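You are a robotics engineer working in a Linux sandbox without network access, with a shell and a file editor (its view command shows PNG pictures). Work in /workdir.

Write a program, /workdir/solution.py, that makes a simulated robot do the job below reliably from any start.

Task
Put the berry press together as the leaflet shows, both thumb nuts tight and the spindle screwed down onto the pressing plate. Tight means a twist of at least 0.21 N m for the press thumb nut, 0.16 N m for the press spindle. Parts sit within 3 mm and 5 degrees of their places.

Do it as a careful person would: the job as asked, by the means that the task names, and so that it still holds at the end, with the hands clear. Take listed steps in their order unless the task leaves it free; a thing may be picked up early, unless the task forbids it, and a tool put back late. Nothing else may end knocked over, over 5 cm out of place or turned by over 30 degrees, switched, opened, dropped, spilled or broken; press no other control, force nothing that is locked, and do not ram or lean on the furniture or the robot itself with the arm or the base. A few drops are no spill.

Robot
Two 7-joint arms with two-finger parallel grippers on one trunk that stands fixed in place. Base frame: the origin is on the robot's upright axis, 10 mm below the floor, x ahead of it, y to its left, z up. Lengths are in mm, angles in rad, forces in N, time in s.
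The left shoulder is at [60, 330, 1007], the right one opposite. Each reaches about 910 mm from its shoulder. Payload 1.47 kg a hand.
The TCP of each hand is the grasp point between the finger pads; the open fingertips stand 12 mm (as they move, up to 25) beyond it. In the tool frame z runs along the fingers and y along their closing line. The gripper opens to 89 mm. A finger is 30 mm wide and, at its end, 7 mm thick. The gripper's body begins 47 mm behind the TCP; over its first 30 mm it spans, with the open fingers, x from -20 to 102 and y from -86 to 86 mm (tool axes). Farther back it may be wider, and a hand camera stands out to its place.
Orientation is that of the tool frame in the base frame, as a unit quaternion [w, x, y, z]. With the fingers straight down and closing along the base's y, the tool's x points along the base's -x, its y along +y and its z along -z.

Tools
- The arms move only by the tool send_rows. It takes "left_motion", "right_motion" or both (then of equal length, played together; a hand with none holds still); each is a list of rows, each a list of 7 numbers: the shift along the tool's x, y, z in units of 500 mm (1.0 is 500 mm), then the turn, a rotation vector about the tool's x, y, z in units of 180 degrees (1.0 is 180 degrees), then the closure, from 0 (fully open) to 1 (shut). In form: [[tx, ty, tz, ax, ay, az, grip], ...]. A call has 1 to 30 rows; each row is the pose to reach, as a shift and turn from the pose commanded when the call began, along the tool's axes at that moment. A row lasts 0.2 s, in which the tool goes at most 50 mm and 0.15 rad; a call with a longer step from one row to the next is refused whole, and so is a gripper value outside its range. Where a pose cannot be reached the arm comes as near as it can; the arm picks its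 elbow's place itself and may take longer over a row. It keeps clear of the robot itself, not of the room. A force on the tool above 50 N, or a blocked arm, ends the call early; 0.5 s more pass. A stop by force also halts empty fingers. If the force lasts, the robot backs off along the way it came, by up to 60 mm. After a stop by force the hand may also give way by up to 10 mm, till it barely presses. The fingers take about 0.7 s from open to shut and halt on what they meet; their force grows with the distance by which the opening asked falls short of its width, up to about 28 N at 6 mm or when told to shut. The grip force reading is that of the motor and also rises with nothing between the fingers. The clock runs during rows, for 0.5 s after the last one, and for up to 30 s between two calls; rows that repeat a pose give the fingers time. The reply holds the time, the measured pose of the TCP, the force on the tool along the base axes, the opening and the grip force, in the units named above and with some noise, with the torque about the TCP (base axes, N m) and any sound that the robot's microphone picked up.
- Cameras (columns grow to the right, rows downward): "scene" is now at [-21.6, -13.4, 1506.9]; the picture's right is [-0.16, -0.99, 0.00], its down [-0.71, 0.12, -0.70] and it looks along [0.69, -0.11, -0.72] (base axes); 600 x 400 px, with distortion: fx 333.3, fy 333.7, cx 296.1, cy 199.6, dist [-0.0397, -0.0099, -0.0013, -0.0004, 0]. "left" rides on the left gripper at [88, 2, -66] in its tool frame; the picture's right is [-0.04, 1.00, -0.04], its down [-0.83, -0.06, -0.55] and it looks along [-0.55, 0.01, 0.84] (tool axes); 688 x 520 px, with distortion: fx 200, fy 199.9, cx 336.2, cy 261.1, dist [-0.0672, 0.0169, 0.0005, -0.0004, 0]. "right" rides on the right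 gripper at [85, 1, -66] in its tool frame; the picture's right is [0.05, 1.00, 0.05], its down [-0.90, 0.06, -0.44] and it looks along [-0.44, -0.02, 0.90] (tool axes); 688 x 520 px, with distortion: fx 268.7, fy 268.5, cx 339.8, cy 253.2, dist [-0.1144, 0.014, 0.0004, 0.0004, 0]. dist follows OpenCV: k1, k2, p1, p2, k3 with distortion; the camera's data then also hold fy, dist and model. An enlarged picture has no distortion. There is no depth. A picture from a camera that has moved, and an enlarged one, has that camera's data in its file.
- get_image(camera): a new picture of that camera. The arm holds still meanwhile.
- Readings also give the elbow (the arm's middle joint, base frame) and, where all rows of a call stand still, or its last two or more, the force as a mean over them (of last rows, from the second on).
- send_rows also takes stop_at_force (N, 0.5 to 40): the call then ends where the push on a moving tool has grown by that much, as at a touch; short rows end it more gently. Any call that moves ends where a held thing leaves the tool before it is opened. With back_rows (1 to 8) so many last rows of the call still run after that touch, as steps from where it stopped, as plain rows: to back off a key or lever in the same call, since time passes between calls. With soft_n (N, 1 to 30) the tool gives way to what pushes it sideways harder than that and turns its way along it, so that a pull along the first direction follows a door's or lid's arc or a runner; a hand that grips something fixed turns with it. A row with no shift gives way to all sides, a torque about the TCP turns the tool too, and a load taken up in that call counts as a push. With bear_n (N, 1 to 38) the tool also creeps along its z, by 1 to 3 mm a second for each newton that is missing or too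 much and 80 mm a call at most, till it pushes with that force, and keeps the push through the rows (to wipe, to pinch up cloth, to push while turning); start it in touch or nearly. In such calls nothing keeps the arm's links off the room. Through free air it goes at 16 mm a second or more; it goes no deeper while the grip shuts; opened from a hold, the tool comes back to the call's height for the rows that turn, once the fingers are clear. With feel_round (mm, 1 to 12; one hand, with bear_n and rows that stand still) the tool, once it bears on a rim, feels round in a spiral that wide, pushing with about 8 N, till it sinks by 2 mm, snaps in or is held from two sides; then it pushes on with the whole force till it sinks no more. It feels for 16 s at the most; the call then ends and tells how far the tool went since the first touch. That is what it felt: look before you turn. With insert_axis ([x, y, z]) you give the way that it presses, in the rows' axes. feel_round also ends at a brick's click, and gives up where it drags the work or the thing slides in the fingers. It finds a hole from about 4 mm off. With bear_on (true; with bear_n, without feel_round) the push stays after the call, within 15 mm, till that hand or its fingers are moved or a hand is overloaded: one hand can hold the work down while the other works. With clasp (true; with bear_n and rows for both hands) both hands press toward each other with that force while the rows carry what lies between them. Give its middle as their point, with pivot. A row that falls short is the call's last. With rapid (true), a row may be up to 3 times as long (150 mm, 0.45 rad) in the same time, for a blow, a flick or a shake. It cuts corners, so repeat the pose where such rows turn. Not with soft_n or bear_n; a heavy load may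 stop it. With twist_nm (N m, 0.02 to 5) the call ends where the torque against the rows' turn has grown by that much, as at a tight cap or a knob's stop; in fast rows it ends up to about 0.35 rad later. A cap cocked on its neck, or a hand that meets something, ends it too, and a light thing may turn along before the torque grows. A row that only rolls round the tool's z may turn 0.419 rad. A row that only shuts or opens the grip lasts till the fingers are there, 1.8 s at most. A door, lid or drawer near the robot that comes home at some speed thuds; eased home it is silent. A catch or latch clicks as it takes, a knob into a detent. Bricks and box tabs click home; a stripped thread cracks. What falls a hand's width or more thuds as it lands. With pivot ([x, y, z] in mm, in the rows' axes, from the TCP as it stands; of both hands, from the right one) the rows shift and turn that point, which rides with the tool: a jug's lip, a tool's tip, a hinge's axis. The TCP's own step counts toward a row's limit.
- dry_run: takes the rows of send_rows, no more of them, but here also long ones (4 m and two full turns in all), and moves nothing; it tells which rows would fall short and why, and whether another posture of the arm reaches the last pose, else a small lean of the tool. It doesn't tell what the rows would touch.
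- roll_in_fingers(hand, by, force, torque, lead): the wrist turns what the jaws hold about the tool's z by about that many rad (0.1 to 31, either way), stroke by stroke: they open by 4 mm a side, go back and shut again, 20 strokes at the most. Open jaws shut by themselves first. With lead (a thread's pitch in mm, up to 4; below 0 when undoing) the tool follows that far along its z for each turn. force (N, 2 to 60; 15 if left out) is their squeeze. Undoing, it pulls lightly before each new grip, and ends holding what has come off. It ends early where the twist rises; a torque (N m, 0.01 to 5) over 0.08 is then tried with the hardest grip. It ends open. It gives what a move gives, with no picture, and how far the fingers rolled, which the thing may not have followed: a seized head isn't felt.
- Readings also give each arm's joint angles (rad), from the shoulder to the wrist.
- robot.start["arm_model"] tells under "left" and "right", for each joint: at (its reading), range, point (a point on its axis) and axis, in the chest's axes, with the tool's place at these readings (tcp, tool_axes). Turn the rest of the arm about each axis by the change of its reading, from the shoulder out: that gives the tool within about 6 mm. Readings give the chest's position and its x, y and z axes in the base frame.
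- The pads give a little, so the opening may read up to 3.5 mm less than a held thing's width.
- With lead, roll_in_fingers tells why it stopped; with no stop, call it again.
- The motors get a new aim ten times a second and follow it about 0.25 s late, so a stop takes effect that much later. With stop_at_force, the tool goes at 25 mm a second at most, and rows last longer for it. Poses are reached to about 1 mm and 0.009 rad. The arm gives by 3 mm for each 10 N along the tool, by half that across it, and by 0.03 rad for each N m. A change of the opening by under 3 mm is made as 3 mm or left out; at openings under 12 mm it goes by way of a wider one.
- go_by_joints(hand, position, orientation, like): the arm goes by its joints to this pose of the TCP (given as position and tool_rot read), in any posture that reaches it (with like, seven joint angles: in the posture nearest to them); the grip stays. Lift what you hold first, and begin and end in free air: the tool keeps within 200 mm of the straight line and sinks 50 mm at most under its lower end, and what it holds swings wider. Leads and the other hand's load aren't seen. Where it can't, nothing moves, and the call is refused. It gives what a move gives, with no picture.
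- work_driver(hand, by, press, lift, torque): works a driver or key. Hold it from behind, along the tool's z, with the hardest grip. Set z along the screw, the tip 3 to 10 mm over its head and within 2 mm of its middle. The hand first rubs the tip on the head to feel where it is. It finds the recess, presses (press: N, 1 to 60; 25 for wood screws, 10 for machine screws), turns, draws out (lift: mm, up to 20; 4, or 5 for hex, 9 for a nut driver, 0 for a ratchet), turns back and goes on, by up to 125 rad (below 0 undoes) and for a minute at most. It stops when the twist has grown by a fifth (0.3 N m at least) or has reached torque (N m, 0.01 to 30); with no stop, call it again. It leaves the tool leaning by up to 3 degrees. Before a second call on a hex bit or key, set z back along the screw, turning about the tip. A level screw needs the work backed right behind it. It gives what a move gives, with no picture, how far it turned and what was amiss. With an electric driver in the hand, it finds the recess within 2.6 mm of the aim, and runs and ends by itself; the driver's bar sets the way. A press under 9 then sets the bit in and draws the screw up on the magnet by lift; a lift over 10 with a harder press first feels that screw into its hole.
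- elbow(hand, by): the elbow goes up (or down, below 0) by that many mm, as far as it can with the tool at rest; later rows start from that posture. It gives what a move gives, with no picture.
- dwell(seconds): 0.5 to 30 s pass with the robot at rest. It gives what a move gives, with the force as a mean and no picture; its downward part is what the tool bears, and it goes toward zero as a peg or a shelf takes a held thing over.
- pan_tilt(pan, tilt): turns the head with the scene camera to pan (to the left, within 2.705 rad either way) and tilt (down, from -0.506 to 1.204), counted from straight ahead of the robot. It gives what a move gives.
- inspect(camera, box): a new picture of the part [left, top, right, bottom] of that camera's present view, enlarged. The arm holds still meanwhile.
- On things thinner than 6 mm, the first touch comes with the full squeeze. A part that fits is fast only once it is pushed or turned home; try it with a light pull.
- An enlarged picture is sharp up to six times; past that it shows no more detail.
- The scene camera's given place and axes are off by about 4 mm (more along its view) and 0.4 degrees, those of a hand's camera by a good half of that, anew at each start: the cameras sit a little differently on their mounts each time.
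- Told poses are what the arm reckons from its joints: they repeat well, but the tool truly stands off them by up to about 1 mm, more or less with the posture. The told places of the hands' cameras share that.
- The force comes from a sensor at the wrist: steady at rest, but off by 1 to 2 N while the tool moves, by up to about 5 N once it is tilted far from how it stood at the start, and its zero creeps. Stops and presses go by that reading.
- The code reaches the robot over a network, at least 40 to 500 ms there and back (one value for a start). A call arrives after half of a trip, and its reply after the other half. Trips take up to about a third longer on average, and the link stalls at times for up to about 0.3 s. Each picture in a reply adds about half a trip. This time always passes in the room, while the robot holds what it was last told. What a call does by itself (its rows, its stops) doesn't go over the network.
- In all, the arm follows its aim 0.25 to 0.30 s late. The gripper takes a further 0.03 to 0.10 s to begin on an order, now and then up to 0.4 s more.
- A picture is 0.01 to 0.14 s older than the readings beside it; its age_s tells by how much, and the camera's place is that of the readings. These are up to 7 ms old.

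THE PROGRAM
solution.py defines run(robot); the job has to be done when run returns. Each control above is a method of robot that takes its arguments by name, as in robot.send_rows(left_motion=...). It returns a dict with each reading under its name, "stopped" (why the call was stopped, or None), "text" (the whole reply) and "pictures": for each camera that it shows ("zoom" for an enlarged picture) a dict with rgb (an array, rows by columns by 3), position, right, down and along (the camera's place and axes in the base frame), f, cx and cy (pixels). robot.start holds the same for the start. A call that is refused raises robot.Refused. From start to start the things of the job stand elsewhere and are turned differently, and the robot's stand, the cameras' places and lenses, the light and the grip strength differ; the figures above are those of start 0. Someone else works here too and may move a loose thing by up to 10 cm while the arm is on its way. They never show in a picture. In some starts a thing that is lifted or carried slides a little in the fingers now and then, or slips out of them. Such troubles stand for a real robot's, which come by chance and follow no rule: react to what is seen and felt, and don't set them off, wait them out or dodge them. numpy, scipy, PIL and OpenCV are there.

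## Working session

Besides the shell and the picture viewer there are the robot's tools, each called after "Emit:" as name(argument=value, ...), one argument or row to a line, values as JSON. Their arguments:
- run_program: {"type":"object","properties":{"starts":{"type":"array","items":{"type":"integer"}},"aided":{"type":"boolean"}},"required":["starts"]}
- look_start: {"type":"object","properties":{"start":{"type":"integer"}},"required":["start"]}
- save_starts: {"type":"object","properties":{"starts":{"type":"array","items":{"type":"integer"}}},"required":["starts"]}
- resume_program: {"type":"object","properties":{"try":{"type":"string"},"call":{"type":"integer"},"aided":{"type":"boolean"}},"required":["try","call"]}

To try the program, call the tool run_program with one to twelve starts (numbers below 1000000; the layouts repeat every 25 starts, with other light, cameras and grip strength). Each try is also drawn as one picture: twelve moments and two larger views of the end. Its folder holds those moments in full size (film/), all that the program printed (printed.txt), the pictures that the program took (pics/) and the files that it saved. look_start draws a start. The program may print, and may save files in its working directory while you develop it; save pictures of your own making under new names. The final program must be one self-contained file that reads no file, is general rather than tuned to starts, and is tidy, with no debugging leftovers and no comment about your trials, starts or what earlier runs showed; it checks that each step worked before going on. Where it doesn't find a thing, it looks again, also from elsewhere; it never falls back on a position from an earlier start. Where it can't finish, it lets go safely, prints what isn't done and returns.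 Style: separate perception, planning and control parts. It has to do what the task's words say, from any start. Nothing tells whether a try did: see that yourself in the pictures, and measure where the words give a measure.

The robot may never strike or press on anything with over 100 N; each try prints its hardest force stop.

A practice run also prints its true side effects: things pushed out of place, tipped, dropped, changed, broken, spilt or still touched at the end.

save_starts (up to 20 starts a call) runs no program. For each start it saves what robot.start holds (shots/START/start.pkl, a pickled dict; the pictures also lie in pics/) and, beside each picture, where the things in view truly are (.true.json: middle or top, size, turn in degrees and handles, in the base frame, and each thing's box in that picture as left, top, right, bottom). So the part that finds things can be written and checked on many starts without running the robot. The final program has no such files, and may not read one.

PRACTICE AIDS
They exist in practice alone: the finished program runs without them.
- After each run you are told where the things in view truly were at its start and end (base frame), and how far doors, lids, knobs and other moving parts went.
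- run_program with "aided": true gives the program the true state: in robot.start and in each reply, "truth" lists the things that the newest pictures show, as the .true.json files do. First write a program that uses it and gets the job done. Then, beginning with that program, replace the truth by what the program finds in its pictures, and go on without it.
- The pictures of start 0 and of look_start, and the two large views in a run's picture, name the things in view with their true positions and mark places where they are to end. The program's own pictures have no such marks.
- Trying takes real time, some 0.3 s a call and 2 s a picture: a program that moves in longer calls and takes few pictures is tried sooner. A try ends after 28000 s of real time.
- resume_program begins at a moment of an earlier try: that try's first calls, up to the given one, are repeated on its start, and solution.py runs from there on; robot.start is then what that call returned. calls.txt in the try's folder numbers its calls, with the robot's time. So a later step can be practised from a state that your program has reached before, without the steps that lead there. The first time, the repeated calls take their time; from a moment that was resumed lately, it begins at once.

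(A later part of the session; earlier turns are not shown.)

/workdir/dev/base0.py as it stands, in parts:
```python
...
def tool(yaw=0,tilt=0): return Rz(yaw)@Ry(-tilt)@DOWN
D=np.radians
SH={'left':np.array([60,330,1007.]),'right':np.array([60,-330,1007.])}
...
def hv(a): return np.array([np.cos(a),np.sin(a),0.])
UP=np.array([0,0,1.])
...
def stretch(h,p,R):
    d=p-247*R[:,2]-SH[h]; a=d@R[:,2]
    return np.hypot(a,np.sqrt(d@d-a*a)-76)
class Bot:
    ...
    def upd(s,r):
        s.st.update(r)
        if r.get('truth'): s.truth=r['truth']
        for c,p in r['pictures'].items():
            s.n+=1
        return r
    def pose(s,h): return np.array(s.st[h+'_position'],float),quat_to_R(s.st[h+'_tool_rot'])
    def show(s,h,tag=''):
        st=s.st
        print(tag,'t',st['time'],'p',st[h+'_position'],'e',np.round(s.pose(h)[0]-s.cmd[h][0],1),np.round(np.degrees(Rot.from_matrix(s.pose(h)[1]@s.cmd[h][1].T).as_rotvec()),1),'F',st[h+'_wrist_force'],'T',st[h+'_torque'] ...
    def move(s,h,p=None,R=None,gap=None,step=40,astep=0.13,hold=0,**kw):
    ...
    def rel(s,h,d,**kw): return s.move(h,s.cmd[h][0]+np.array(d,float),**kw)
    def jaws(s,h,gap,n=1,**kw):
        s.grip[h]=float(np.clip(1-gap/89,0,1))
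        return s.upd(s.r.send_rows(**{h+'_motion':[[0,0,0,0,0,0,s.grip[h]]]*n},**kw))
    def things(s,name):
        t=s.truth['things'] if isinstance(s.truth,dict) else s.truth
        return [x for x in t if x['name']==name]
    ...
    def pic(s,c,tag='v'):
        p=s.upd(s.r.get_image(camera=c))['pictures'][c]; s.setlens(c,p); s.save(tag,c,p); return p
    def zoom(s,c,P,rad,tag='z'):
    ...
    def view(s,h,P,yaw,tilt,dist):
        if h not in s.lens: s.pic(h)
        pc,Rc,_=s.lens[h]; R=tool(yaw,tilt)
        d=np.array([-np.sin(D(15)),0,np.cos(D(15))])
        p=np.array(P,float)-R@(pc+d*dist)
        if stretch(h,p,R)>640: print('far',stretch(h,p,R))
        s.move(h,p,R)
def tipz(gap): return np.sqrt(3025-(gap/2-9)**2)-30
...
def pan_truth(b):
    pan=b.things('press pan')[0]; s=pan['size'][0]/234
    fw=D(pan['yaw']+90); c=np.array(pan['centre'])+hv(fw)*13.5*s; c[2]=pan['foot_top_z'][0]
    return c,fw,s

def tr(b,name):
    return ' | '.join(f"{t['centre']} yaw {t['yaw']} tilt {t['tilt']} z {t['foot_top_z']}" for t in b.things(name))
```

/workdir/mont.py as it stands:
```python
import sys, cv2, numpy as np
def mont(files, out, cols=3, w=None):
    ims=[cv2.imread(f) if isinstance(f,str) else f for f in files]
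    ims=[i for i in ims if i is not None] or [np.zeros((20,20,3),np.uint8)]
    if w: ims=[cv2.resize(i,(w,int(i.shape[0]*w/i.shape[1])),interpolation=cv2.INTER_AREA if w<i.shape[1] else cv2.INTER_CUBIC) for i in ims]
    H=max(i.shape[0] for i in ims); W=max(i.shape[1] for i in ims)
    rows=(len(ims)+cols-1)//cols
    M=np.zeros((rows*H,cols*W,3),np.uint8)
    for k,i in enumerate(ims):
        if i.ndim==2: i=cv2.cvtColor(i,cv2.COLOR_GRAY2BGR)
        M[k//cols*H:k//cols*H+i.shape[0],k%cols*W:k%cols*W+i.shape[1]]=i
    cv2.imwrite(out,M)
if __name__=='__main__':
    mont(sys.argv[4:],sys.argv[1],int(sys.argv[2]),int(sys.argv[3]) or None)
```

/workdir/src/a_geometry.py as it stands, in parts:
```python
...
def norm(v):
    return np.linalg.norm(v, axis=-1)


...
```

View /workdir/runs/014_start0/film.png

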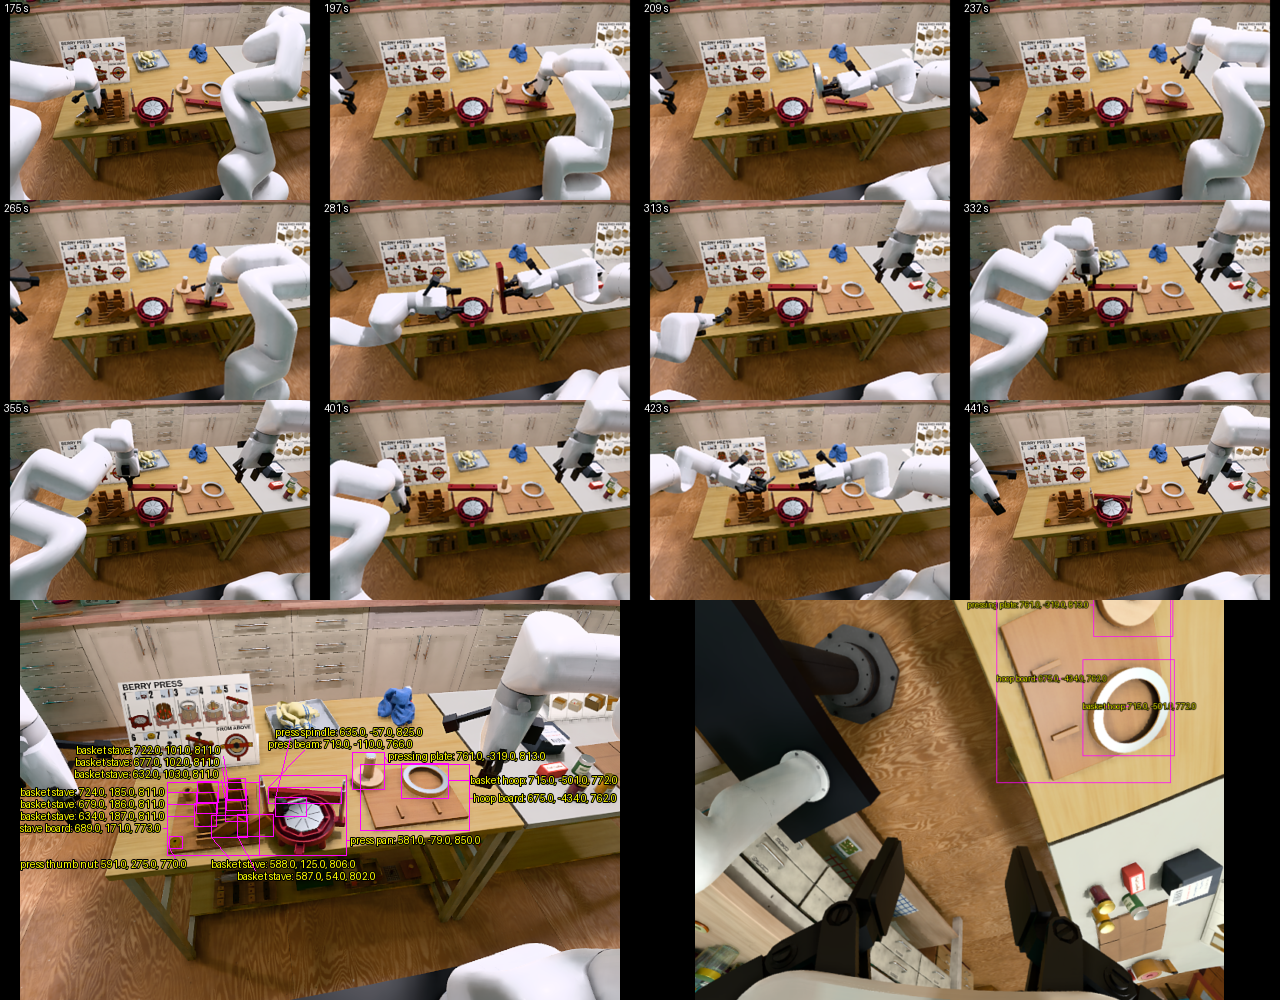

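```bash
cd /workdir
cat > dev/t8.py <<'EOF'
def screw(b,h,by,**kw):
    t=time.time()
    r=b.upd(b.r.roll_in_fingers(hand=h,by=by,**kw)); b.cmd[h]=b.pose(h); b.grip[h]=1-b.st[h+'_finger_gap']/89; b.show(h,'roll')
    print('   ',round(time.time()-t),r['stopped'],{k:v for k,v in r.items() if not any(w in k for w in('left_','right_','text','truth','pictures','chest','head','time','stopped'))}); return r
def pick(b,h,p,R,gap,up=200,tag=''):
    for k in range(2):
        q=p+UP*up
        while stretch(h,q,R)>630: q-=hv(np.arctan2(*(p-SH[h])[1::-1]))*5
        b.move(h,q,R,gap=gap); b.move(h,p+UP*35); b.pic(h,tag+'pre'); b.move(h,p,stop_at_force=6); b.jaws(h,0,3); b.show(h,tag+' grip')
        r=b.rel(h,UP*45,step=10)
        if not r['stopped']: r=b.move(h,q)
        b.show(h,tag+' up')
        if not r['stopped']: b.pic(h,tag+'held'); return
def run(robot):
    print('clock',time.time()%10000)
    b=Bot(robot); h='right'
    b.move('left',[420,450,1080],tool(0,0)); b.move(h,[420,-450,1080],tool(0,0)); b.pic('scene')
    T={n:b.things(n) for n in('press pan','basket stave','pressing plate','press beam','press thumb nut','press spindle')}
    c,fw,s=pan_truth(b); z0=c[2]
    S=np.array([t['centre'] for t in T['basket stave']]); goal=np.array([np.sort(S[:,0])[-2:].mean()-128*s,np.sort(S[:,1])[1]-195*s,z0])
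    R=tool(fw,D(25)); p=c-hv(fw)*117*s+UP*40*s-R[:,2]*10
    b.move(h,p-R[:,2]*150,R,gap=50); b.move(h,p-R[:,2]*40); b.pic(h,'spout'); b.move(h,p,stop_at_force=8); b.jaws(h,0,3); b.show(h,'spout')
    b.rel(h,UP*7,hold=2); b.show(h)
    p0=b.cmd[h][0]; rear=p0+hv(fw)*185; p1=goal-(c-goal)/np.linalg.norm(c-goal)*128*s; p1[2]=p0[2]
    for k in range(1,121):
        p=p0+(p1-p0)*k/120; e=(rear-p)/np.linalg.norm(rear-p); rear=p+e*185; fw=np.arctan2(e[1],e[0])
        if k%20==0: b.move(h,p,tool(fw,D(25)),step=2.5); b.show(h)
    b.rel(h,hv(fw)*2-UP*2);b.show(h); b.jaws(h,50); b.rel(h,-b.cmd[h][1][:,2]*60); b.move(h,b.cmd[h][0]+UP*190,tool(fw,0),gap=89)
    b.view(h,goal+UP*65,0,D(10),300); b.zoom(h,goal+UP*65,130,'pan'); b.pic(h); c,fw,s=pan_truth(b); print(c,np.degrees(fw),goal)
    t=T['pressing plate'][0]; R=tool(0,D(12)); pick(b,h,np.array([*t['centre'][:2],t['foot_top_z'][1]-10]),R,60,220,'plate')
    b.move(h,c+UP*320); b.move(h,c+UP*170); b.move(h,c+UP*135,stop_at_force=5); b.jaws(h,60); b.rel(h,UP*130)
    t=T['press beam'][0]; R=tool(D(t['yaw']%180)); pick(b,h,np.array([*t['centre'][:2],t['foot_top_z'][0]+1+tipz(32)]),R,55,220,'beam')
    R=tool(fw+D(90)); z=z0+202*s+tipz(32)+1
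    b.move(h,[*c[:2],z+50],R); b.move(h,[*c[:2],z+8],R,hold=2); b.pic(h,'beamhover'); b.zoom('scene',c+UP*200,110,'beamhover'); print(tr(b,'press beam'))
    b.move(h,[*c[:2],z-40],R,stop_at_force=8,step=3); b.show(h,'beam down'); print('dz',b.pose(h)[0][2]-z)
    if b.pose(h)[0][2]-z>-25:
        r=b.move(h,hold=10,bear_n=8,feel_round=3); b.show(h,'felt'); print(r['stopped'],r['text'][-400:])
    b.jaws(h,60); b.rel(h,UP*80); b.pic(h,'beamon'); print(tr(b,'press beam'),tr(b,'pressing plate'))
    b.move(h,[420,-430,1080],tool(0,0))
    h='left'; t=min(T['press thumb nut'],key=lambda t:t['centre'][0])
    pick(b,h,np.array([*t['centre'][:2],t['foot_top_z'][0]+3+tipz(30)]),tool(D(90)),50,230,'nut')
    q=c+hv(fw+D(90))*104.1*s+UP*(201*s+tipz(30)+3); R=tool(D(-10))
    b.move(h,q+UP*25,R); b.move(h,q+UP*8,hold=2); b.pic(h,'nuthover'); b.zoom(h,q-UP*20,35,'nuthover'); b.zoom('scene',q-UP*20,35,'nuthover'); print(tr(b,'press thumb nut'))
    b.move(h,q-UP*15,stop_at_force=3,step=2); b.show(h,'nut down'); print('dz',b.pose(h)[0][2]-q[2])
    r=b.move(h,hold=6,bear_n=5,feel_round=2); b.show(h,'bear'); print('dz',b.pose(h)[0][2]-q[2],r['stopped'],r['text'][-300:]); b.pic(h,'nuton'); print(tr(b,'press thumb nut'))
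    for by in (6.28,25,25):
        r=screw(b,h,by,lead=2,torque=0.3); b.pic(h,'nutroll'); print(tr(b,'press thumb nut'))
    b.jaws(h,55); b.rel(h,UP*60); b.zoom('scene',q-UP*20,35,'nutdone')
    t=T['press spindle'][0]
    if t['tilt']<10:
        R=tool(D(-5),D(14)); L=94*s+8; pick(b,h,np.array([*t['centre'][:2],t['foot_top_z'][0]+L])-hv(D(-5))*4,R,70,225,'sp')
        R=tool(D(-35),D(14)); q=c+UP*(193*s+L)-hv(D(-35))*4
        b.move(h,q+UP*30,R); b.move(h,q+UP*8,hold=2); b.pic(h,'sphover'); b.zoom('scene',c+UP*230,60,'sphover'); print(tr(b,'press spindle'))
        b.move(h,q-UP*25,stop_at_force=3,step=2); b.show(h,'sp down'); print('dz',b.pose(h)[0][2]-q[2]); b.pic(h,'spon'); print(tr(b,'press spindle'))
        b.jaws(h,70,3); b.pic(h,'spon'); print(tr(b,'press spindle'))
        b.rel(h,-R[:,2]*40); b.move(h,[450,350,1100],tool(D(-60),0)); b.pic('scene'); print(tr(b,'press spindle'))
        b.zoom('scene',c+UP*230,60,'spon'); h='right'
        for yaw,tilt in((90,85),(60,50),(30,10)): b.view(h,c+UP*250,D(yaw),D(tilt),200); b.zoom(h,c+UP*240,55,'spon')
        t=b.things('press spindle')[0]; q=np.array([*c[:2],t['foot_top_z'][1]+7]); R=tool(D(20))
        b.move(h,q+UP*45,R,gap=70); b.move(h,q,stop_at_force=4)
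        for by in (6.28,25,25):
            r=screw(b,h,by,lead=4,torque=0.25); b.pic(h,'sproll'); print(tr(b,'press spindle'))
        b.jaws(h,70); b.rel(h,UP*50)
    print('clock',time.time()%10000)
EOF
cat dev/base0.py dev/t8.py > solution.py
```

```text
(no output)
```

Emit:
run_program(
  starts=[9,2],
  aided=true,
)

```text
start 9: the program ran to its end; ended at 323 s after 116 calls; force stops 1, the hardest at 50 N; side effects: bp spindle on the floor; picture: runs/015_start9/film.png
truly, at the start (base frame, mm): press pan middle [815.0, -90.0, 837.0], turned -88.0 degrees; basket stave middle [596.0, 214.0, 801.0], turned 91.0 degrees; basket stave middle [597.0, 135.0, 801.0], turned 91.0 degrees; basket stave middle [638.0, 214.0, 801.0], turned 91.0 degrees; basket stave middle [639.0, 135.0, 801.0], turned 91.0 degrees; basket stave middle [680.0, 215.0, 801.0], turned -89.0 degrees; basket stave middle [681.0, 136.0, 801.0], turned -89.0 degrees; basket stave middle [722.0, 216.0, 801.0], turned -89.0 degrees; basket stave middle [723.0, 136.0, 801.0], turned -89.0 degrees; basket hoop middle [751.0, -451.0, 764.0], turned -86.0 degrees; pressing plate middle [775.0, -271.0, 802.0], turned 173.0 degrees; press beam middle [604.0, -389.0, 776.0], turned 108.0 degrees; press thumb nut middle [638.0, 367.0, 750.0], turned -156.0 degrees; press thumb nut middle [779.0, 367.0, 750.0], turned 61.0 degrees; press spindle middle [744.0, 275.0, 798.0], turned 119.0 degrees
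truly, at the end (base frame, mm): press pan middle [592.0, -42.0, 837.0], turned -101.0 degrees; basket stave middle [596.0, 214.0, 801.0], turned 91.0 degrees; basket stave middle [597.0, 135.0, 801.0], turned 91.0 degrees; basket stave middle [638.0, 214.0, 801.0], turned 91.0 degrees; basket stave middle [639.0, 135.0, 801.0], turned 91.0 degrees; basket stave middle [680.0, 215.0, 801.0], turned -89.0 degrees; basket stave middle [681.0, 136.0, 801.0], turned -89.0 degrees; basket stave middle [722.0, 216.0, 801.0], turned -90.0 degrees; basket stave middle [723.0, 136.0, 801.0], turned -89.0 degrees; basket hoop middle [751.0, -451.0, 764.0], turned -86.0 degrees; pressing plate middle [604.0, -44.0, 846.0], turned 173.0 degrees; press beam middle [605.0, -44.0, 912.0], turned 79.0 degrees; press thumb nut middle [624.0, 51.0, 925.0], turned 39.0 degrees; press thumb nut middle [779.0, 367.0, 750.0], turned 61.0 degrees; press spindle middle [362.0, 297.0, 18.0], turned 89.0 degrees; stave board middle [690.0, 201.0, 765.0], turned -89.0 degrees
d': 6.283, 'strokes': 3}
[624.0, 51.0, 930.0] yaw 103.0 tilt 0 z [923.0, 937.0] | [779.0, 367.0, 750.0] yaw 61.0 tilt 0 z [743.0, 758.0]
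roll t 215.2 p [624.1, 52.0, 950.4] e [0. 0. 0.] [0. 0. 0.] F [-0.2, -0.3, 0.3] T [0.05, -0.04, 0.0] gap 39.2 gf 0.0 j7 -2.819 stop None
    75 None {'fingers rolled': 15.882, 'strokes': 6}
[624.0, 51.0, 927.0] yaw -87.0 tilt 0 z [920.0, 935.0] | [779.0, 367.0, 750.0] yaw 61.0 tilt 0 z [743.0, 758.0]
roll t 271.3 p [624.6, 51.9, 948.1] e [0. 0. 0.] [0. 0. 0.] F [-0.3, -0.4, 0.3] T [0.07, -0.04, -0.01] gap 39.2 gf 0.1 j7 -0.005 stop  the torque asked for
    75 the twist at the wrist rose to the torque asked for {'fingers rolled': 10.559, 'strokes': 6}
[624.0, 51.0, 925.0] yaw 39.0 tilt 0 z [918.0, 933.0] | [779.0, 367.0, 750.0] yaw 61.0 tilt 0 z [743.0, 758.0]
sp grip t 281.0 p [739.5, 275.2, 849.7] e [-0.5 -0.1 -0.7] [-0.1 -0.1  0. ] F [-0.1, -0.2, 0.6] T [0.04, 0.0, 0.0] gap 44.4 gf 27.6 j7 -0.005 stop None
sp up t 285.0 p [740.5, 275.5, 1073.6] e [ 0.5  0.2 -1.8] [-0.1 -0.1  0. ] F [0.0, -0.2, -0.2] T [0.04, 0.02, 0.0] gap 44.4 gf 27.8 j7 -0.005 stop None
[607.0, -51.0, 977.0] yaw 89.0 tilt 0 z [933.0, 1021.0]
sp down t 292.7 p [603.8, -47.9, 1019.2] e [0. 0. 0.] [0. 0. 0.] F [0.0, -0.3, 0.6] T [0.02, -0.03, 0.0] gap 44.4 gf 27.6 j7 0.058 stop the force on the tool changed by as much
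dz -1.62905982905977
[607.0, -50.0, 968.0] yaw 89.0 tilt 0 z [923.0, 1012.0]
[378.0, 138.0, 43.0] yaw -96.0 tilt 107 z [8.0, 78.0]
[362.0, 297.0, 18.0] yaw 89.0 tilt 76 z [-15.0, 51.0]
roll t 315.9 p [566.4, -73.0, 944.1] e [0. 0. 0.] [0. 0. 0.] F [-0.1, 0.2, 0.4] T [-0.03, -0.02, 0.01] gap 0.0 gf 21.4 j7 -0.314 stop thing
    3 the jaws are shut, and hold nothing {'stops so far': '1, the hardest at 50 N', 'fingers rolled': 0.0, 'strokes': 0}
[362.0, 297.0, 18.0] yaw 89.0 tilt 76 z [-15.0, 51.0]
roll t 318.1 p [566.4, -73.0, 944.0] e [0. 0. 0.] [0. 0. 0.] F [-0.4, 0.1, 0.0] T [-0.02, -0.07, 0.0] gap 0.0 gf 21.8 j7 -0.314 stop thing
    2 the jaws are shut, and hold nothing {'stops so far': '1, the hardest at 50 N', 'fingers rolled': 0.0, 'strokes': 0}
[362.0, 297.0, 18.0] yaw 89.0 tilt 76 z [-15.0, 51.0]
roll t 320.3 p [566.4, -73.0, 944.0] e [0. 0. 0.] [0. 0. 0.] F [-0.2, 0.1, 0.4] T [-0.02, -0.03, 0.01] gap 0.0 gf 21.0 j7 -0.314 stop thing
    2 the jaws are shut, and hold nothing {'stops so far': '1, the hardest at 50 N', 'fingers rolled': 0.0, 'strokes': 0}
[362.0, 297.0, 18.0] yaw 89.0 tilt 76 z [-15.0, 51.0]
clock 7771.8331599235535

start 2: the program ran to its end; ended at 289 s after 79 calls; force stops 0; side effects: none; picture: runs/015_start2/film.png
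truly, at the start (base frame, mm): press pan middle [776.0, -61.0, 843.0], turned -78.0 degrees; basket stave middle [560.0, 237.0, 805.0], turned 94.0 degrees; basket stave middle [548.0, 141.0, 805.0], turned 91.0 degrees; basket stave middle [603.0, 240.0, 805.0], turned 94.0 degrees; basket stave middle [609.0, 158.0, 805.0], turned 94.0 degrees; basket stave middle [646.0, 243.0, 805.0], turned -86.0 degrees; basket stave middle [652.0, 161.0, 805.0], turned -86.0 degrees; basket stave middle [690.0, 246.0, 805.0], turned -86.0 degrees; basket stave middle [695.0, 164.0, 805.0], turned -86.0 degrees; basket hoop middle [744.0, -444.0, 767.0], turned -86.0 degrees; pressing plate middle [736.0, -278.0, 807.0], turned -86.0 degrees; press beam middle [612.0, -357.0, 780.0], turned 94.0 degrees; press thumb nut middle [730.0, 348.0, 764.0], turned -8.0 degrees; press thumb nut middle [562.0, 368.0, 753.0], turned -73.0 degrees; press spindle middle [668.0, 395.0, 761.0], turned -62.0 degrees
truly, at the end (base frame, mm): press pan middle [557.0, -30.0, 843.0], turned -101.0 degrees; basket stave middle [560.0, 237.0, 805.0], turned 94.0 degrees; basket stave middle [548.0, 141.0, 805.0], turned 91.0 degrees; basket stave middle [603.0, 240.0, 805.0], turned 94.0 degrees; basket stave middle [609.0, 158.0, 805.0], turned 94.0 degrees; basket stave middle [646.0, 243.0, 805.0], turned -86.0 degrees; basket stave middle [652.0, 161.0, 805.0], turned -86.0 degrees; basket stave middle [690.0, 246.0, 805.0], turned -86.0 degrees; basket stave middle [695.0, 164.0, 805.0], turned -86.0 degrees; basket hoop middle [744.0, -444.0, 767.0], turned -86.0 degrees; pressing plate middle [570.0, -32.0, 853.0], turned -88.0 degrees; press beam middle [570.0, -32.0, 921.0], turned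 79.0 degrees; press thumb nut middle [730.0, 348.0, 764.0], turned -8.0 degrees; press thumb nut middle [589.0, 67.0, 935.0], turned 174.0 degrees; press spindle middle [668.0, 395.0, 761.0], turned -62.0 degrees; stave board middle [657.0, 229.0, 768.0], turned -86.0 degrees
op None
[569.0, -39.0, 961.0] yaw 81.0 tilt 0 z [949.0, 974.0]
beam down t 97.8 p [569.7, -37.7, 934.8] e [0. 0. 0.] [0. 0. 0.] F [-0.1, -0.2, -2.2] T [0.16, -0.05, -0.01] gap 30.8 gf 27.7 j7 -1.138 stop : the force on the tool changed by as mu
dz -32.57323960845633
[570.0, -38.0, 921.0] yaw 81.0 tilt 0 z [909.0, 932.0] [569.0, -38.0, 853.0] yaw -86.0 tilt 0 z [804.0, 901.0]
nut grip t 112.8 p [562.1, 369.1, 772.4] e [ 0.1  1.1 -0.3] [0.  0.2 0.2] F [0.0, -0.1, 0.1] T [-0.03, 0.02, 0.01] gap 27.6 gf 28.0 j7 1.494 stop None
nut up t 116.3 p [561.6, 368.4, 1002.4] e [-0.4  0.4 -0.3] [ 0.2 -0.   0.2] F [0.1, -0.4, -0.9] T [0.06, 0.04, 0.01] gap 27.6 gf 27.3 j7 1.496 stop None
[730.0, 348.0, 764.0] yaw -8.0 tilt 0 z [757.0, 772.0] | [585.0, 62.0, 956.0] yaw -173.0 tilt 0 z [948.0, 964.0]
nut down t 124.8 p [585.4, 62.3, 961.4] e [0. 0. 0.] [0. 0. 0.] F [0.0, -0.4, -0.1] T [0.06, 0.02, -0.01] gap 26.8 gf 28.4 j7 0.382 stop the force on the tool changed by as much
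dz -7.117901577500447
bear t 142.1 p [585.1, 66.3, 961.2] e [0. 0. 0.] [0. 0. 0.] F [-7.8, 3.7, 4.8] T [0.03, 0.04, 0.03] gap 26.8 gf 28.3 j7 0.393 stop None
dz -7.317901577500379 None t_elbow: [-2.9, -452.0, 1271.0]
left joints allow a turn about the tool's z of: [3.84, -2.793]
the left tool went since the first touch: [-0.2, 3.8, -0.2]
chest position: [-0.2, 0.0, 1007.1]
chest axes: [[1.0, 0.0, 0.0003], [0.0, 1.0, -0.0001], [-0.0003, 0.0001, 1.0]]
head pan, tilt: [-0.065, 0.632]
[730.0, 348.0, 764.0] yaw -8.0 tilt 0 z [757.0, 772.0] | [584.0, 66.0, 942.0] yaw -167.0 tilt 0 z [935.0, 950.0]
roll t 161.9 p [590.9, 67.0, 960.7] e [0. 0. 0.] [0. 0. 0.] F [0.1, -0.3, -0.1] T [0.04, 0.02, 0.01] gap 40.8 gf 0.1 j7 -2.601 stop None
    29 None {'fingers rolled': 6.283, 'strokes': 3}
[730.0, 348.0, 764.0] yaw -8.0 tilt 0 z [757.0, 772.0] | [589.0, 67.0, 941.0] yaw -166.0 tilt 0 z [933.0, 949.0]
roll t 224.3 p [588.8, 67.5, 956.6] e [0. 0. 0.] [0. 0. 0.] F [-0.3, -0.3, 0.0] T [0.06, -0.04, 0.0] gap 40.8 gf 0.1 j7 -2.8 stop None
    81 None {'fingers rolled': 15.882, 'strokes': 6}
[730.0, 348.0, 764.0] yaw -8.0 tilt 0 z [757.0, 772.0] | [589.0, 67.0, 938.0] yaw 4.0 tilt 0 z [930.0, 946.0]
roll t 286.1 p [589.7, 66.8, 953.9] e [0. 0. 0.] [0. 0. 0.] F [-0.1, -0.4, -0.3] T [0.07, -0.01, 0.02] gap 40.8 gf 0.0 j7 -2.978 stop None
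    82 None {'fingers rolled': 15.882, 'strokes': 6}
[730.0, 348.0, 764.0] yaw -8.0 tilt 0 z [757.0, 772.0] | [589.0, 67.0, 935.0] yaw 174.0 tilt 0 z [927.0, 943.0]
clock 7676.729381322861
```

```bash
cd /workdir; grep clock runs/015_start*/printed.txt; cut -c1-230 runs/015_start9/printed.txt | sed -n 2,34p; cut -c1-200 runs/015_start2/printed.txt | sed -n 2,12p;  python3 mont.py v/a.png 3 560 runs/015_start9/*sphover*.jpg runs/015_start9/*spon_left*.jpg runs/015_start9/*nuthover*.jpg runs/015_start9/*nutdone*.jpg runs/015_start2/*nuton*.jpg
```

```text
runs/015_start2/printed.txt:clock 7290.310656070709
runs/015_start2/printed.txt:clock 7676.729381322861
runs/015_start9/printed.txt:clock 7359.635376930237
runs/015_start9/printed.txt:clock 7771.8331599235535
spout t 20.9 p [713.1, -94.4, 789.4] e [-0.4 -0.9 -0.3] [ 0.   0.  -0.1] F [-0.7, -1.8, -0.2] T [0.0, -0.12, 0.17] gap 21.8 gf 27.4 j7 0.351 stop None
 t 22.1 p [713.6, -94.2, 790.4] e [ 0.1 -0.7 -6.3] [-0.   0.7 -0.2] F [1.7, -1.1, -7.7] T [0.02, 0.04, -0.18] gap 21.8 gf 28.1 j7 0.349 stop None
 t 25.9 p [677.5, -82.5, 792.9] e [ 2.3 -0.1 -3.8] [-0.   0.2 -0.1] F [5.2, -0.6, -8.2] T [0.13, 0.02, -0.05] gap 21.8 gf 27.7 j7 0.48 stop None
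 t 29.7 p [638.8, -71.7, 793.7] e [ 1.9 -0.4 -3. ] [-0.   0.   0.1] F [3.0, -1.7, -7.5] T [0.11, -0.08, -0.01] gap 22.6 gf 27.3 j7 0.606 stop None
 t 33.5 p [601.3, -60.3, 794.5] e [ 2.6 -0.2 -2.2] [ 0.1  0.1 -0.1] F [5.8, -0.5, -8.4] T [0.1, 0.01, 0.01] gap 22.6 gf 27.7 j7 0.73 stop None
 t 37.3 p [563.7, -49.9, 795.8] e [ 3.3 -0.9 -0.9] [-0.  -0.   0.1] F [4.7, -2.4, -4.9] T [0.03, 0.04, 0.19] gap 22.6 gf 27.9 j7 0.845 stop None
 t 41.1 p [526.1, -39.0, 796.9] e [ 4.  -1.2  0.2] [ 0.1 -0.2  0.1] F [6.1, -1.7, -5.3] T [-0.09, -0.11, -0.02] gap 22.6 gf 28.1 j7 0.965 stop None
 t 45.0 p [488.1, -27.5, 797.5] e [ 4.3 -0.8  0.8] [ 0.1 -0.5 -0.1] F [7.5, -1.8, -3.7] T [-0.12, -0.12, 0.02] gap 22.6 gf 27.9 j7 1.096 stop None
 t 45.8 p [488.1, -27.5, 797.5] e [ 2.4 -0.4  2.8] [ 0.2 -0.4 -0.1] F [1.4, -4.2, 2.6] T [0.07, -0.15, 0.06] gap 22.6 gf 28.1 j7 1.094 stop None
[607.45911425 -50.42180648 743.        ] -11.0 [602.15811966 -48.33333333 743.        ]
plate grip t 61.1 p [775.5, -270.3, 838.6] e [0.5 0.7 0.6] [ 0.  -0.1 -0.1] F [-0.7, -0.8, 1.7] T [0.11, 0.0, 0.02] gap 33.3 gf 27.7 j7 -0.223 stop None
plate up t 64.5 p [745.1, -273.5, 1057.8] e [-0.  -0.  -0.2] [ 0.  -0.  -0.1] F [-0.4, -0.5, -1.1] T [0.07, -0.05, 0.02] gap 33.3 gf 27.5 j7 -0.126 stop None
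beam grip t 82.6 p [605.4, -389.6, 791.0] e [ 1.4 -0.6  0.4] [0.  0.3 0.2] F [0.2, 0.3, 0.1] T [-0.1, -0.01, 0.0] gap 29.6 gf 28.6 j7 -2.311 stop None
beam up t 85.8 p [604.9, -388.2, 1010.8] e [0.9 0.8 0.2] [0.  0.3 0.1] F [0.2, -0.2, -3.4] T [0.05, 0.05, 0.01] gap 29.6 gf 27.2 j7 -2.157 stop None
[607.0, -50.0, 951.0] yaw 79.0 tilt 1 z [939.0, 963.0]
beam down t 93.8 p [608.1, -50.0, 927.6] e [0. 0. 0.] [0. 0. 0.] F [-0.3, -0.6, -2.1] T [0.07, -0.01, 0.03] gap 29.6 gf 27.1 j7 -1.129 stop : the force on the tool changed by as mu
dz -30.867256702473355
[608.0, -50.0, 912.0] yaw 79.0 tilt 0 z [901.0, 923.0] [607.0, -50.0, 846.0] yaw 173.0 tilt 0 z [800.0, 893.0]
nut grip t 107.5 p [637.0, 367.1, 770.4] e [-1.   0.1 -0.3] [-0.1  0.1 -0.2] F [-0.4, -0.5, 0.3] T [0.06, -0.06, 0.0] gap 25.9 gf 28.4 j7 1.567 stop None
nut up t 110.8 p [637.4, 367.2, 1000.2] e [-0.6  0.2 -0.5] [-0.1  0.2 -0.2] F [-0.3, -0.4, -0.8] T [0.06, -0.05, 0.0] gap 25.9 gf 28.0 j7 1.531 stop None
[626.0, 46.0, 943.0] yaw 102.0 tilt 0 z [936.0, 951.0] | [779.0, 367.0, 750.0] yaw 61.0 tilt 0 z [743.0, 758.0]
nut down t 118.1 p [625.6, 45.7, 955.4] e [0. 0. 0.] [0. 0. 0.] F [-0.2, -0.7, 0.7] T [0.06, -0.07, -0.01] gap 25.5 gf 27.7 j7 0.44 stop the force on the tool changed by as much
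dz -4.246106705705529
bear t 135.3 p [623.7, 51.1, 955.1] e [0. 0. 0.] [0. 0. 0.] F [0.6, -2.5, 0.4] T [0.03, -0.2, -0.01] gap 25.5 gf 27.6 j7 0.447 stop None
dz -4.546106705705483 None ]
right_elbow: [-4.9, -439.8, 1275.9]
left joints allow a turn about the tool's z of: [3.84, -2.793]
the left tool went since the first touch: [-1.7, 5.5, -0.3]
chest position: [-0.1, -0.1, 1007.1]
chest axes: [[1.0, 0.0, 0.0], [0.0, 1.0, 0.0001], [0.0, -0.0001, 1.0]]
head pan, tilt: [-0.042, 0.778]
[625.0, 51.0, 931.0] yaw 103.0 tilt 0 z [924.0, 939.0] | [779.0, 367.0, 750.0] yaw 61.0 tilt 0 z [743.0, 758.0]
roll t 154.9 p [624.2, 51.8, 954.1] e [0. 0. 0.] [0. 0. 0.] F [-0.4, -0.2, 0.2] T [0.04, -0.07, 0.0] gap 39.2 gf 0.0 j7 -2.594 stop None
spout t 22.1 p [673.7, -83.1, 792.8] e [ 0.5 -0.3 -0.2] [0.2 0.  0. ] F [0.8, -0.3, 0.0] T [0.2, -0.03, 0.29] gap 23.2 gf 27.6 j7 0.232 stop None
 t 23.5 p [673.5, -83.1, 793.3] e [ 0.3 -0.3 -6.7] [-0.   0.4  0.1] F [5.7, 2.0, -9.3] T [-0.08, 0.06, 0.11] gap 23.2 gf 27.7 j7 0.229 stop None
 t 27.4 p [636.4, -73.4, 794.2] e [ 1.4 -1.5 -5.8] [-0.2  0.2  0.2] F [6.1, 0.6, -9.3] T [0.03, -0.02, 0.06] gap 23.2 gf 28.4 j7 0.412 stop None
 t 31.3 p [598.2, -62.2, 795.2] e [ 1.4 -1.2 -4.8] [-0.3  0.1 -0.3] F [6.9, 0.6, -8.7] T [0.02, 0.04, 0.01] gap 23.2 gf 27.8 j7 0.599 stop None
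 t 35.3 p [560.2, -51.7, 796.3] e [ 1.6 -1.6 -3.7] [-0.3 -0.1 -0.3] F [6.9, 0.1, -7.9] T [-0.11, 0.0, -0.05] gap 23.2 gf 27.9 j7 0.768 stop None
 t 39.2 p [523.5, -41.7, 797.4] e [ 3.1 -2.6 -2.6] [-0.1  0.2 -0.3] F [7.3, -0.8, -6.7] T [-0.26, 0.03, 0.04] gap 23.2 gf 27.6 j7 0.911 stop None
 t 43.1 p [486.0, -30.6, 798.0] e [ 3.9 -2.4 -2. ] [-0.1 -0.1 -0.3] F [7.1, -1.7, -4.2] T [-0.13, -0.07, -0.19] gap 23.2 gf 27.2 j7 1.066 stop None
 t 47.1 p [448.9, -20.0, 798.6] e [ 5.  -2.7 -1.4] [-0.  -0.3 -0.4] F [8.9, -1.9, -3.3] T [-0.16, -0.04, -0.08] gap 23.2 gf 27.5 j7 1.215 stop None
 t 48.0 p [448.9, -19.9, 798.6] e [ 3.  -2.3  0.6] [-0.1 -0.1 -0.5] F [4.8, -3.4, 0.5] T [0.12, -0.15, 0.11] gap 23.2 gf 28.0 j7 1.213 stop None
[568.99190048 -38.05771489 745.        ] -9.0 [567.78205128 -32.         745.        ]
plate grip t 62.9 p [735.6, -278.2, 844.7] e [-0.4 -0.2 -0.3] [-0.1 -0.1 -0.2] F [-0.4, -1.0, -0.1] T [-0.04, -0.03, -0.02] gap 34.4 gf 27.8 j7 -0.311 stop None
```

View /workdir/v/a.png

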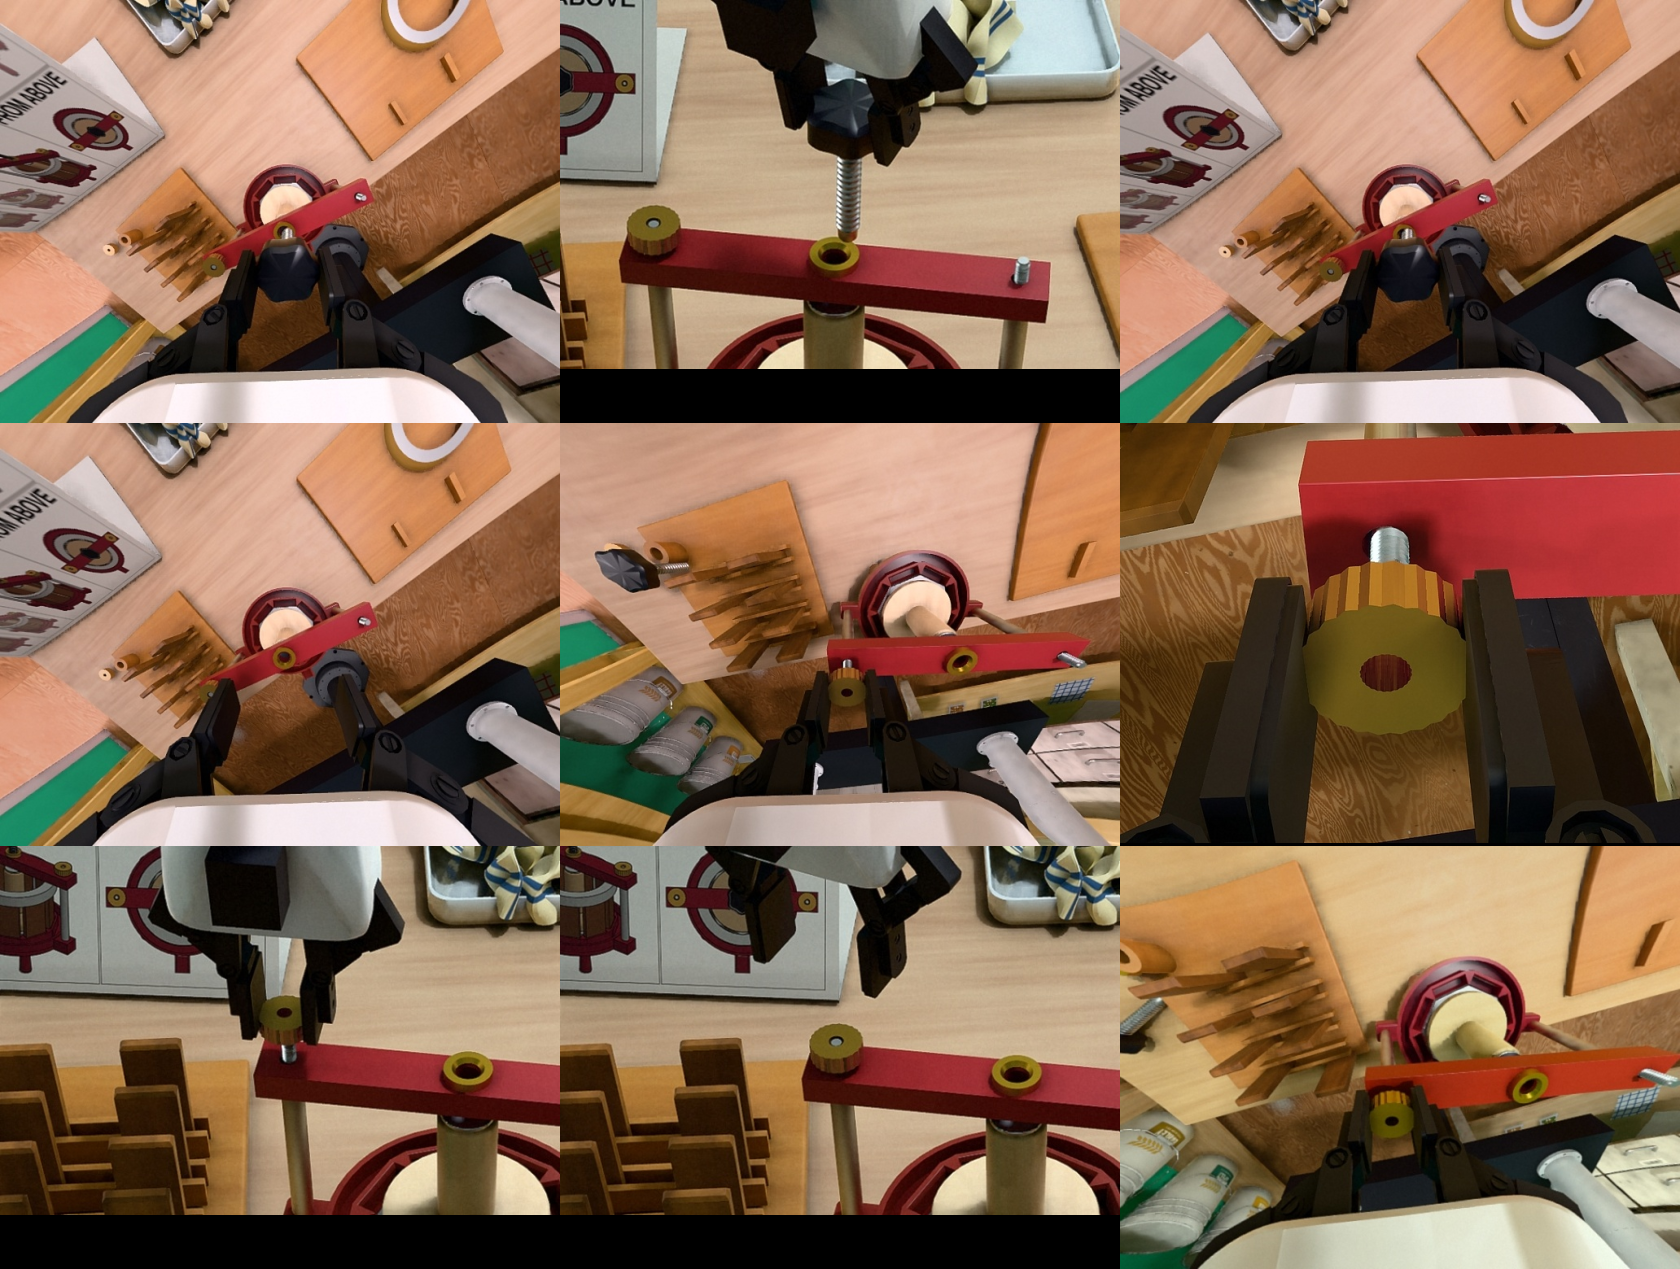

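```bash
cd /workdir
grep -n "" runs/015_start9/calls.txt | sed -n 50,60p
python3 - <<'EOF'
s=open('dev/t8.py').read()
head=s[:s.index('def run')]
open('dev/t9.py','w').write(head+'''
def run(robot):
    b=Bot(robot); h='left'
    b.pic('scene'); t=b.things('press spindle')[0]; c,fw,s=pan_truth(b); c[:2]=b.things('press beam')[0]['centre'][:2]; print(c,tr(b,'press beam'))
    R=tool(D(-5),D(14)); L=94*s+8; pick(b,h,np.array([*t['centre'][:2],t['foot_top_z'][0]+L])-hv(D(-5))*4,R,70,225,'sp')
    R=tool(D(-35),D(14)); q=c+UP*(193*s+L)-hv(D(-35))*4
    b.move(h,q+UP*30,R); b.move(h,q+UP*8,hold=2); b.pic(h,'sphover'); b.zoom(h,c+UP*210,50,'sphover'); b.zoom('scene',c+UP*230,60,'sphover'); print(tr(b,'press spindle'))
    b.move(h,q-UP*25,stop_at_force=3,step=2); b.show(h,'sp down'); print('dz',b.pose(h)[0][2]-q[2]); b.pic(h,'spon'); print(tr(b,'press spindle'))
    if b.pose(h)[0][2]-q[2]>-4: return
    b.jaws(h,54,3); b.upd(robot.dwell(seconds=2)); b.pic(h,'spon'); print(tr(b,'press spindle'))
    b.jaws(h,70); b.rel(h,-R[:,2]*40); b.move(h,[450,350,1100],tool(D(-60),0)); b.pic('scene'); print(tr(b,'press spindle'))
    b.zoom('scene',c+UP*230,60,'spon'); h='right'
    t=b.things('press spindle')[0]
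    if t['tilt']>20: return
    b.move(h,[500,-330,1100],tool(D(60),D(30)))
    for yaw,tilt in((90,85),(60,50),(30,10)): b.view(h,c+UP*250,D(yaw),D(tilt),200); b.zoom(h,c+UP*230,55,'spon')
    q=np.array([*c[:2],t['foot_top_z'][1]+7]); R=tool(D(20))
    b.move(h,q+UP*45,R,gap=70); b.move(h,q,stop_at_force=4)
    for by in (6.28,25,25,25,25):
        r=screw(b,h,by,lead=3,torque=0.25); b.pic(h,'sproll'); print(tr(b,'press spindle'),tr(b,'press pan'))
        if r['stopped']: break
    b.jaws(h,70); b.rel(h,UP*50); b.zoom('scene',c+UP*200,70,'spdone')
''')
EOF
cat dev/base0.py dev/t9.py > solution.py
```

```text
50:50 93.8 s send_rows
51:51 95.0 s send_rows
52:52 96.2 s send_rows
53:53 96.3 s get_image
54:54 99.2 s send_rows
55:55 102.4 s send_rows
56:56 104.0 s send_rows
57:57 104.1 s get_image
58:58 106.2 s send_rows
59:59 107.5 s send_rows
60:60 109.2 s send_rows
```

Emit:
resume_program(
  try="015_start9",
  call=54,
  aided=true,
)

```text
start 9: the program ran to its end; ended at 290 s after 43 calls; force stops 0; side effects: none; picture: runs/016_start9/film.png
truly, at the start (base frame, mm): press pan middle [815.0, -90.0, 837.0], turned -88.0 degrees; basket stave middle [596.0, 214.0, 801.0], turned 91.0 degrees; basket stave middle [597.0, 135.0, 801.0], turned 91.0 degrees; basket stave middle [638.0, 214.0, 801.0], turned 91.0 degrees; basket stave middle [639.0, 135.0, 801.0], turned 91.0 degrees; basket stave middle [680.0, 215.0, 801.0], turned -89.0 degrees; basket stave middle [681.0, 136.0, 801.0], turned -89.0 degrees; basket stave middle [722.0, 216.0, 801.0], turned -89.0 degrees; basket stave middle [723.0, 136.0, 801.0], turned -89.0 degrees; basket hoop middle [751.0, -451.0, 764.0], turned -86.0 degrees; pressing plate middle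 [775.0, -271.0, 802.0], turned 173.0 degrees; press beam middle [604.0, -389.0, 776.0], turned 108.0 degrees; press thumb nut middle [638.0, 367.0, 750.0], turned -156.0 degrees; press thumb nut middle [779.0, 367.0, 750.0], turned 61.0 degrees; press spindle middle [744.0, 275.0, 798.0], turned 119.0 degrees
truly, at the end (base frame, mm): press pan middle [594.0, -48.0, 837.0], turned -103.0 degrees; basket stave middle [596.0, 214.0, 801.0], turned 91.0 degrees; basket stave middle [598.0, 135.0, 801.0], turned 91.0 degrees; basket stave middle [638.0, 214.0, 801.0], turned 91.0 degrees; basket stave middle [639.0, 135.0, 801.0], turned 91.0 degrees; basket stave middle [680.0, 215.0, 801.0], turned -89.0 degrees; basket stave middle [681.0, 136.0, 801.0], turned -89.0 degrees; basket stave middle [722.0, 216.0, 801.0], turned -90.0 degrees; basket stave middle [723.0, 136.0, 801.0], turned -89.0 degrees; basket hoop middle [751.0, -451.0, 764.0], turned -86.0 degrees; pressing plate middle [606.0, -50.0, 846.0], turned 172.0 degrees; press beam middle [607.0, -50.0, 912.0], turned 78.0 degrees; press thumb nut middle [638.0, 367.0, 750.0], turned -156.0 degrees; press thumb nut middle [779.0, 367.0, 750.0], turned 61.0 degrees; press spindle middle [607.0, -50.0, 938.0], turned -28.0 degrees; stave board middle [690.0, 201.0, 765.0], turned -89.0 degrees
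[608. -50. 743.] [608.0, -50.0, 912.0] yaw 79.0 tilt 0 z [901.0, 923.0]
sp grip t 108.9 p [740.2, 275.6, 850.9] e [0.2 0.3 0.5] [-0.2  0.1 -0.2] F [-0.1, -0.3, 0.4] T [0.07, 0.0, 0.01] gap 44.4 gf 28.0 j7 0.061 stop None
sp up t 112.5 p [739.4, 276.0, 1076.5] e [-0.6  0.7  1.1] [-0.1  0.1 -0.1] F [-0.1, -0.2, 0.0] T [0.05, 0.01, 0.01] gap 44.4 gf 27.6 j7 0.028 stop None
[607.0, -50.0, 977.0] yaw 93.0 tilt 0 z [933.0, 1021.0]
sp down t 119.6 p [605.2, -47.6, 1010.8] e [0. 0. 0.] [0. 0. 0.] F [0.1, -0.4, 0.6] T [-0.03, -0.07, 0.0] gap 44.0 gf 26.1 j7 0.108 stop  the force on the tool changed by as muc
dz -10.029059829059861
[608.0, -50.0, 958.0] yaw 93.0 tilt 0 z [913.0, 1002.0]
[607.0, -50.0, 958.0] yaw 93.0 tilt 0 z [914.0, 1002.0]
[607.0, -50.0, 958.0] yaw 93.0 tilt 0 z [914.0, 1002.0]
roll t 174.1 p [607.2, -50.7, 1004.5] e [0. 0. 0.] [0. 0. 0.] F [0.0, 0.3, 0.0] T [-0.05, -0.01, 0.01] gap 64.4 gf 0.2 j7 -0.033 stop None
    32 None {'fingers rolled': 6.283, 'strokes': 4}
[607.0, -50.0, 954.0] yaw 96.0 tilt 0 z [910.0, 998.0] [595.0, -48.0, 837.0] yaw -101.0 tilt 0 z [743.0, 932.0]
roll t 240.0 p [607.5, -49.7, 995.3] e [0. 0. 0.] [0. 0. 0.] F [-0.1, 0.4, 0.2] T [-0.06, -0.02, 0.01] gap 64.4 gf 0.1 j7 2.955 stop None
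    74 None {'fingers rolled': 18.675, 'strokes': 7}
[608.0, -50.0, 943.0] yaw 106.0 tilt 0 z [899.0, 987.0] [595.0, -48.0, 837.0] yaw -101.0 tilt 0 z [743.0, 932.0]
roll t 287.4 p [607.5, -51.6, 992.3] e [0. 0. 0.] [0. 0. 0.] F [-0.1, 0.1, 0.0] T [-0.02, -0.03, 0.01] gap 64.4 gf 0.0 j7 1.4 stop  the torque asked for
    50 the twist at the wrist rose to the torque asked for {'fingers rolled': 8.465, 'strokes': 5}
[607.0, -50.0, 938.0] yaw -28.0 tilt 0 z [894.0, 982.0] [594.0, -48.0, 837.0] yaw -103.0 tilt 0 z [743.0, 932.0]
```

```bash
cd /workdir
python3 mont.py v/a.png 3 620 runs/016_start9/*spon_right*.jpg runs/016_start9/*sphover*.jpg
```

```text
(no output)
```

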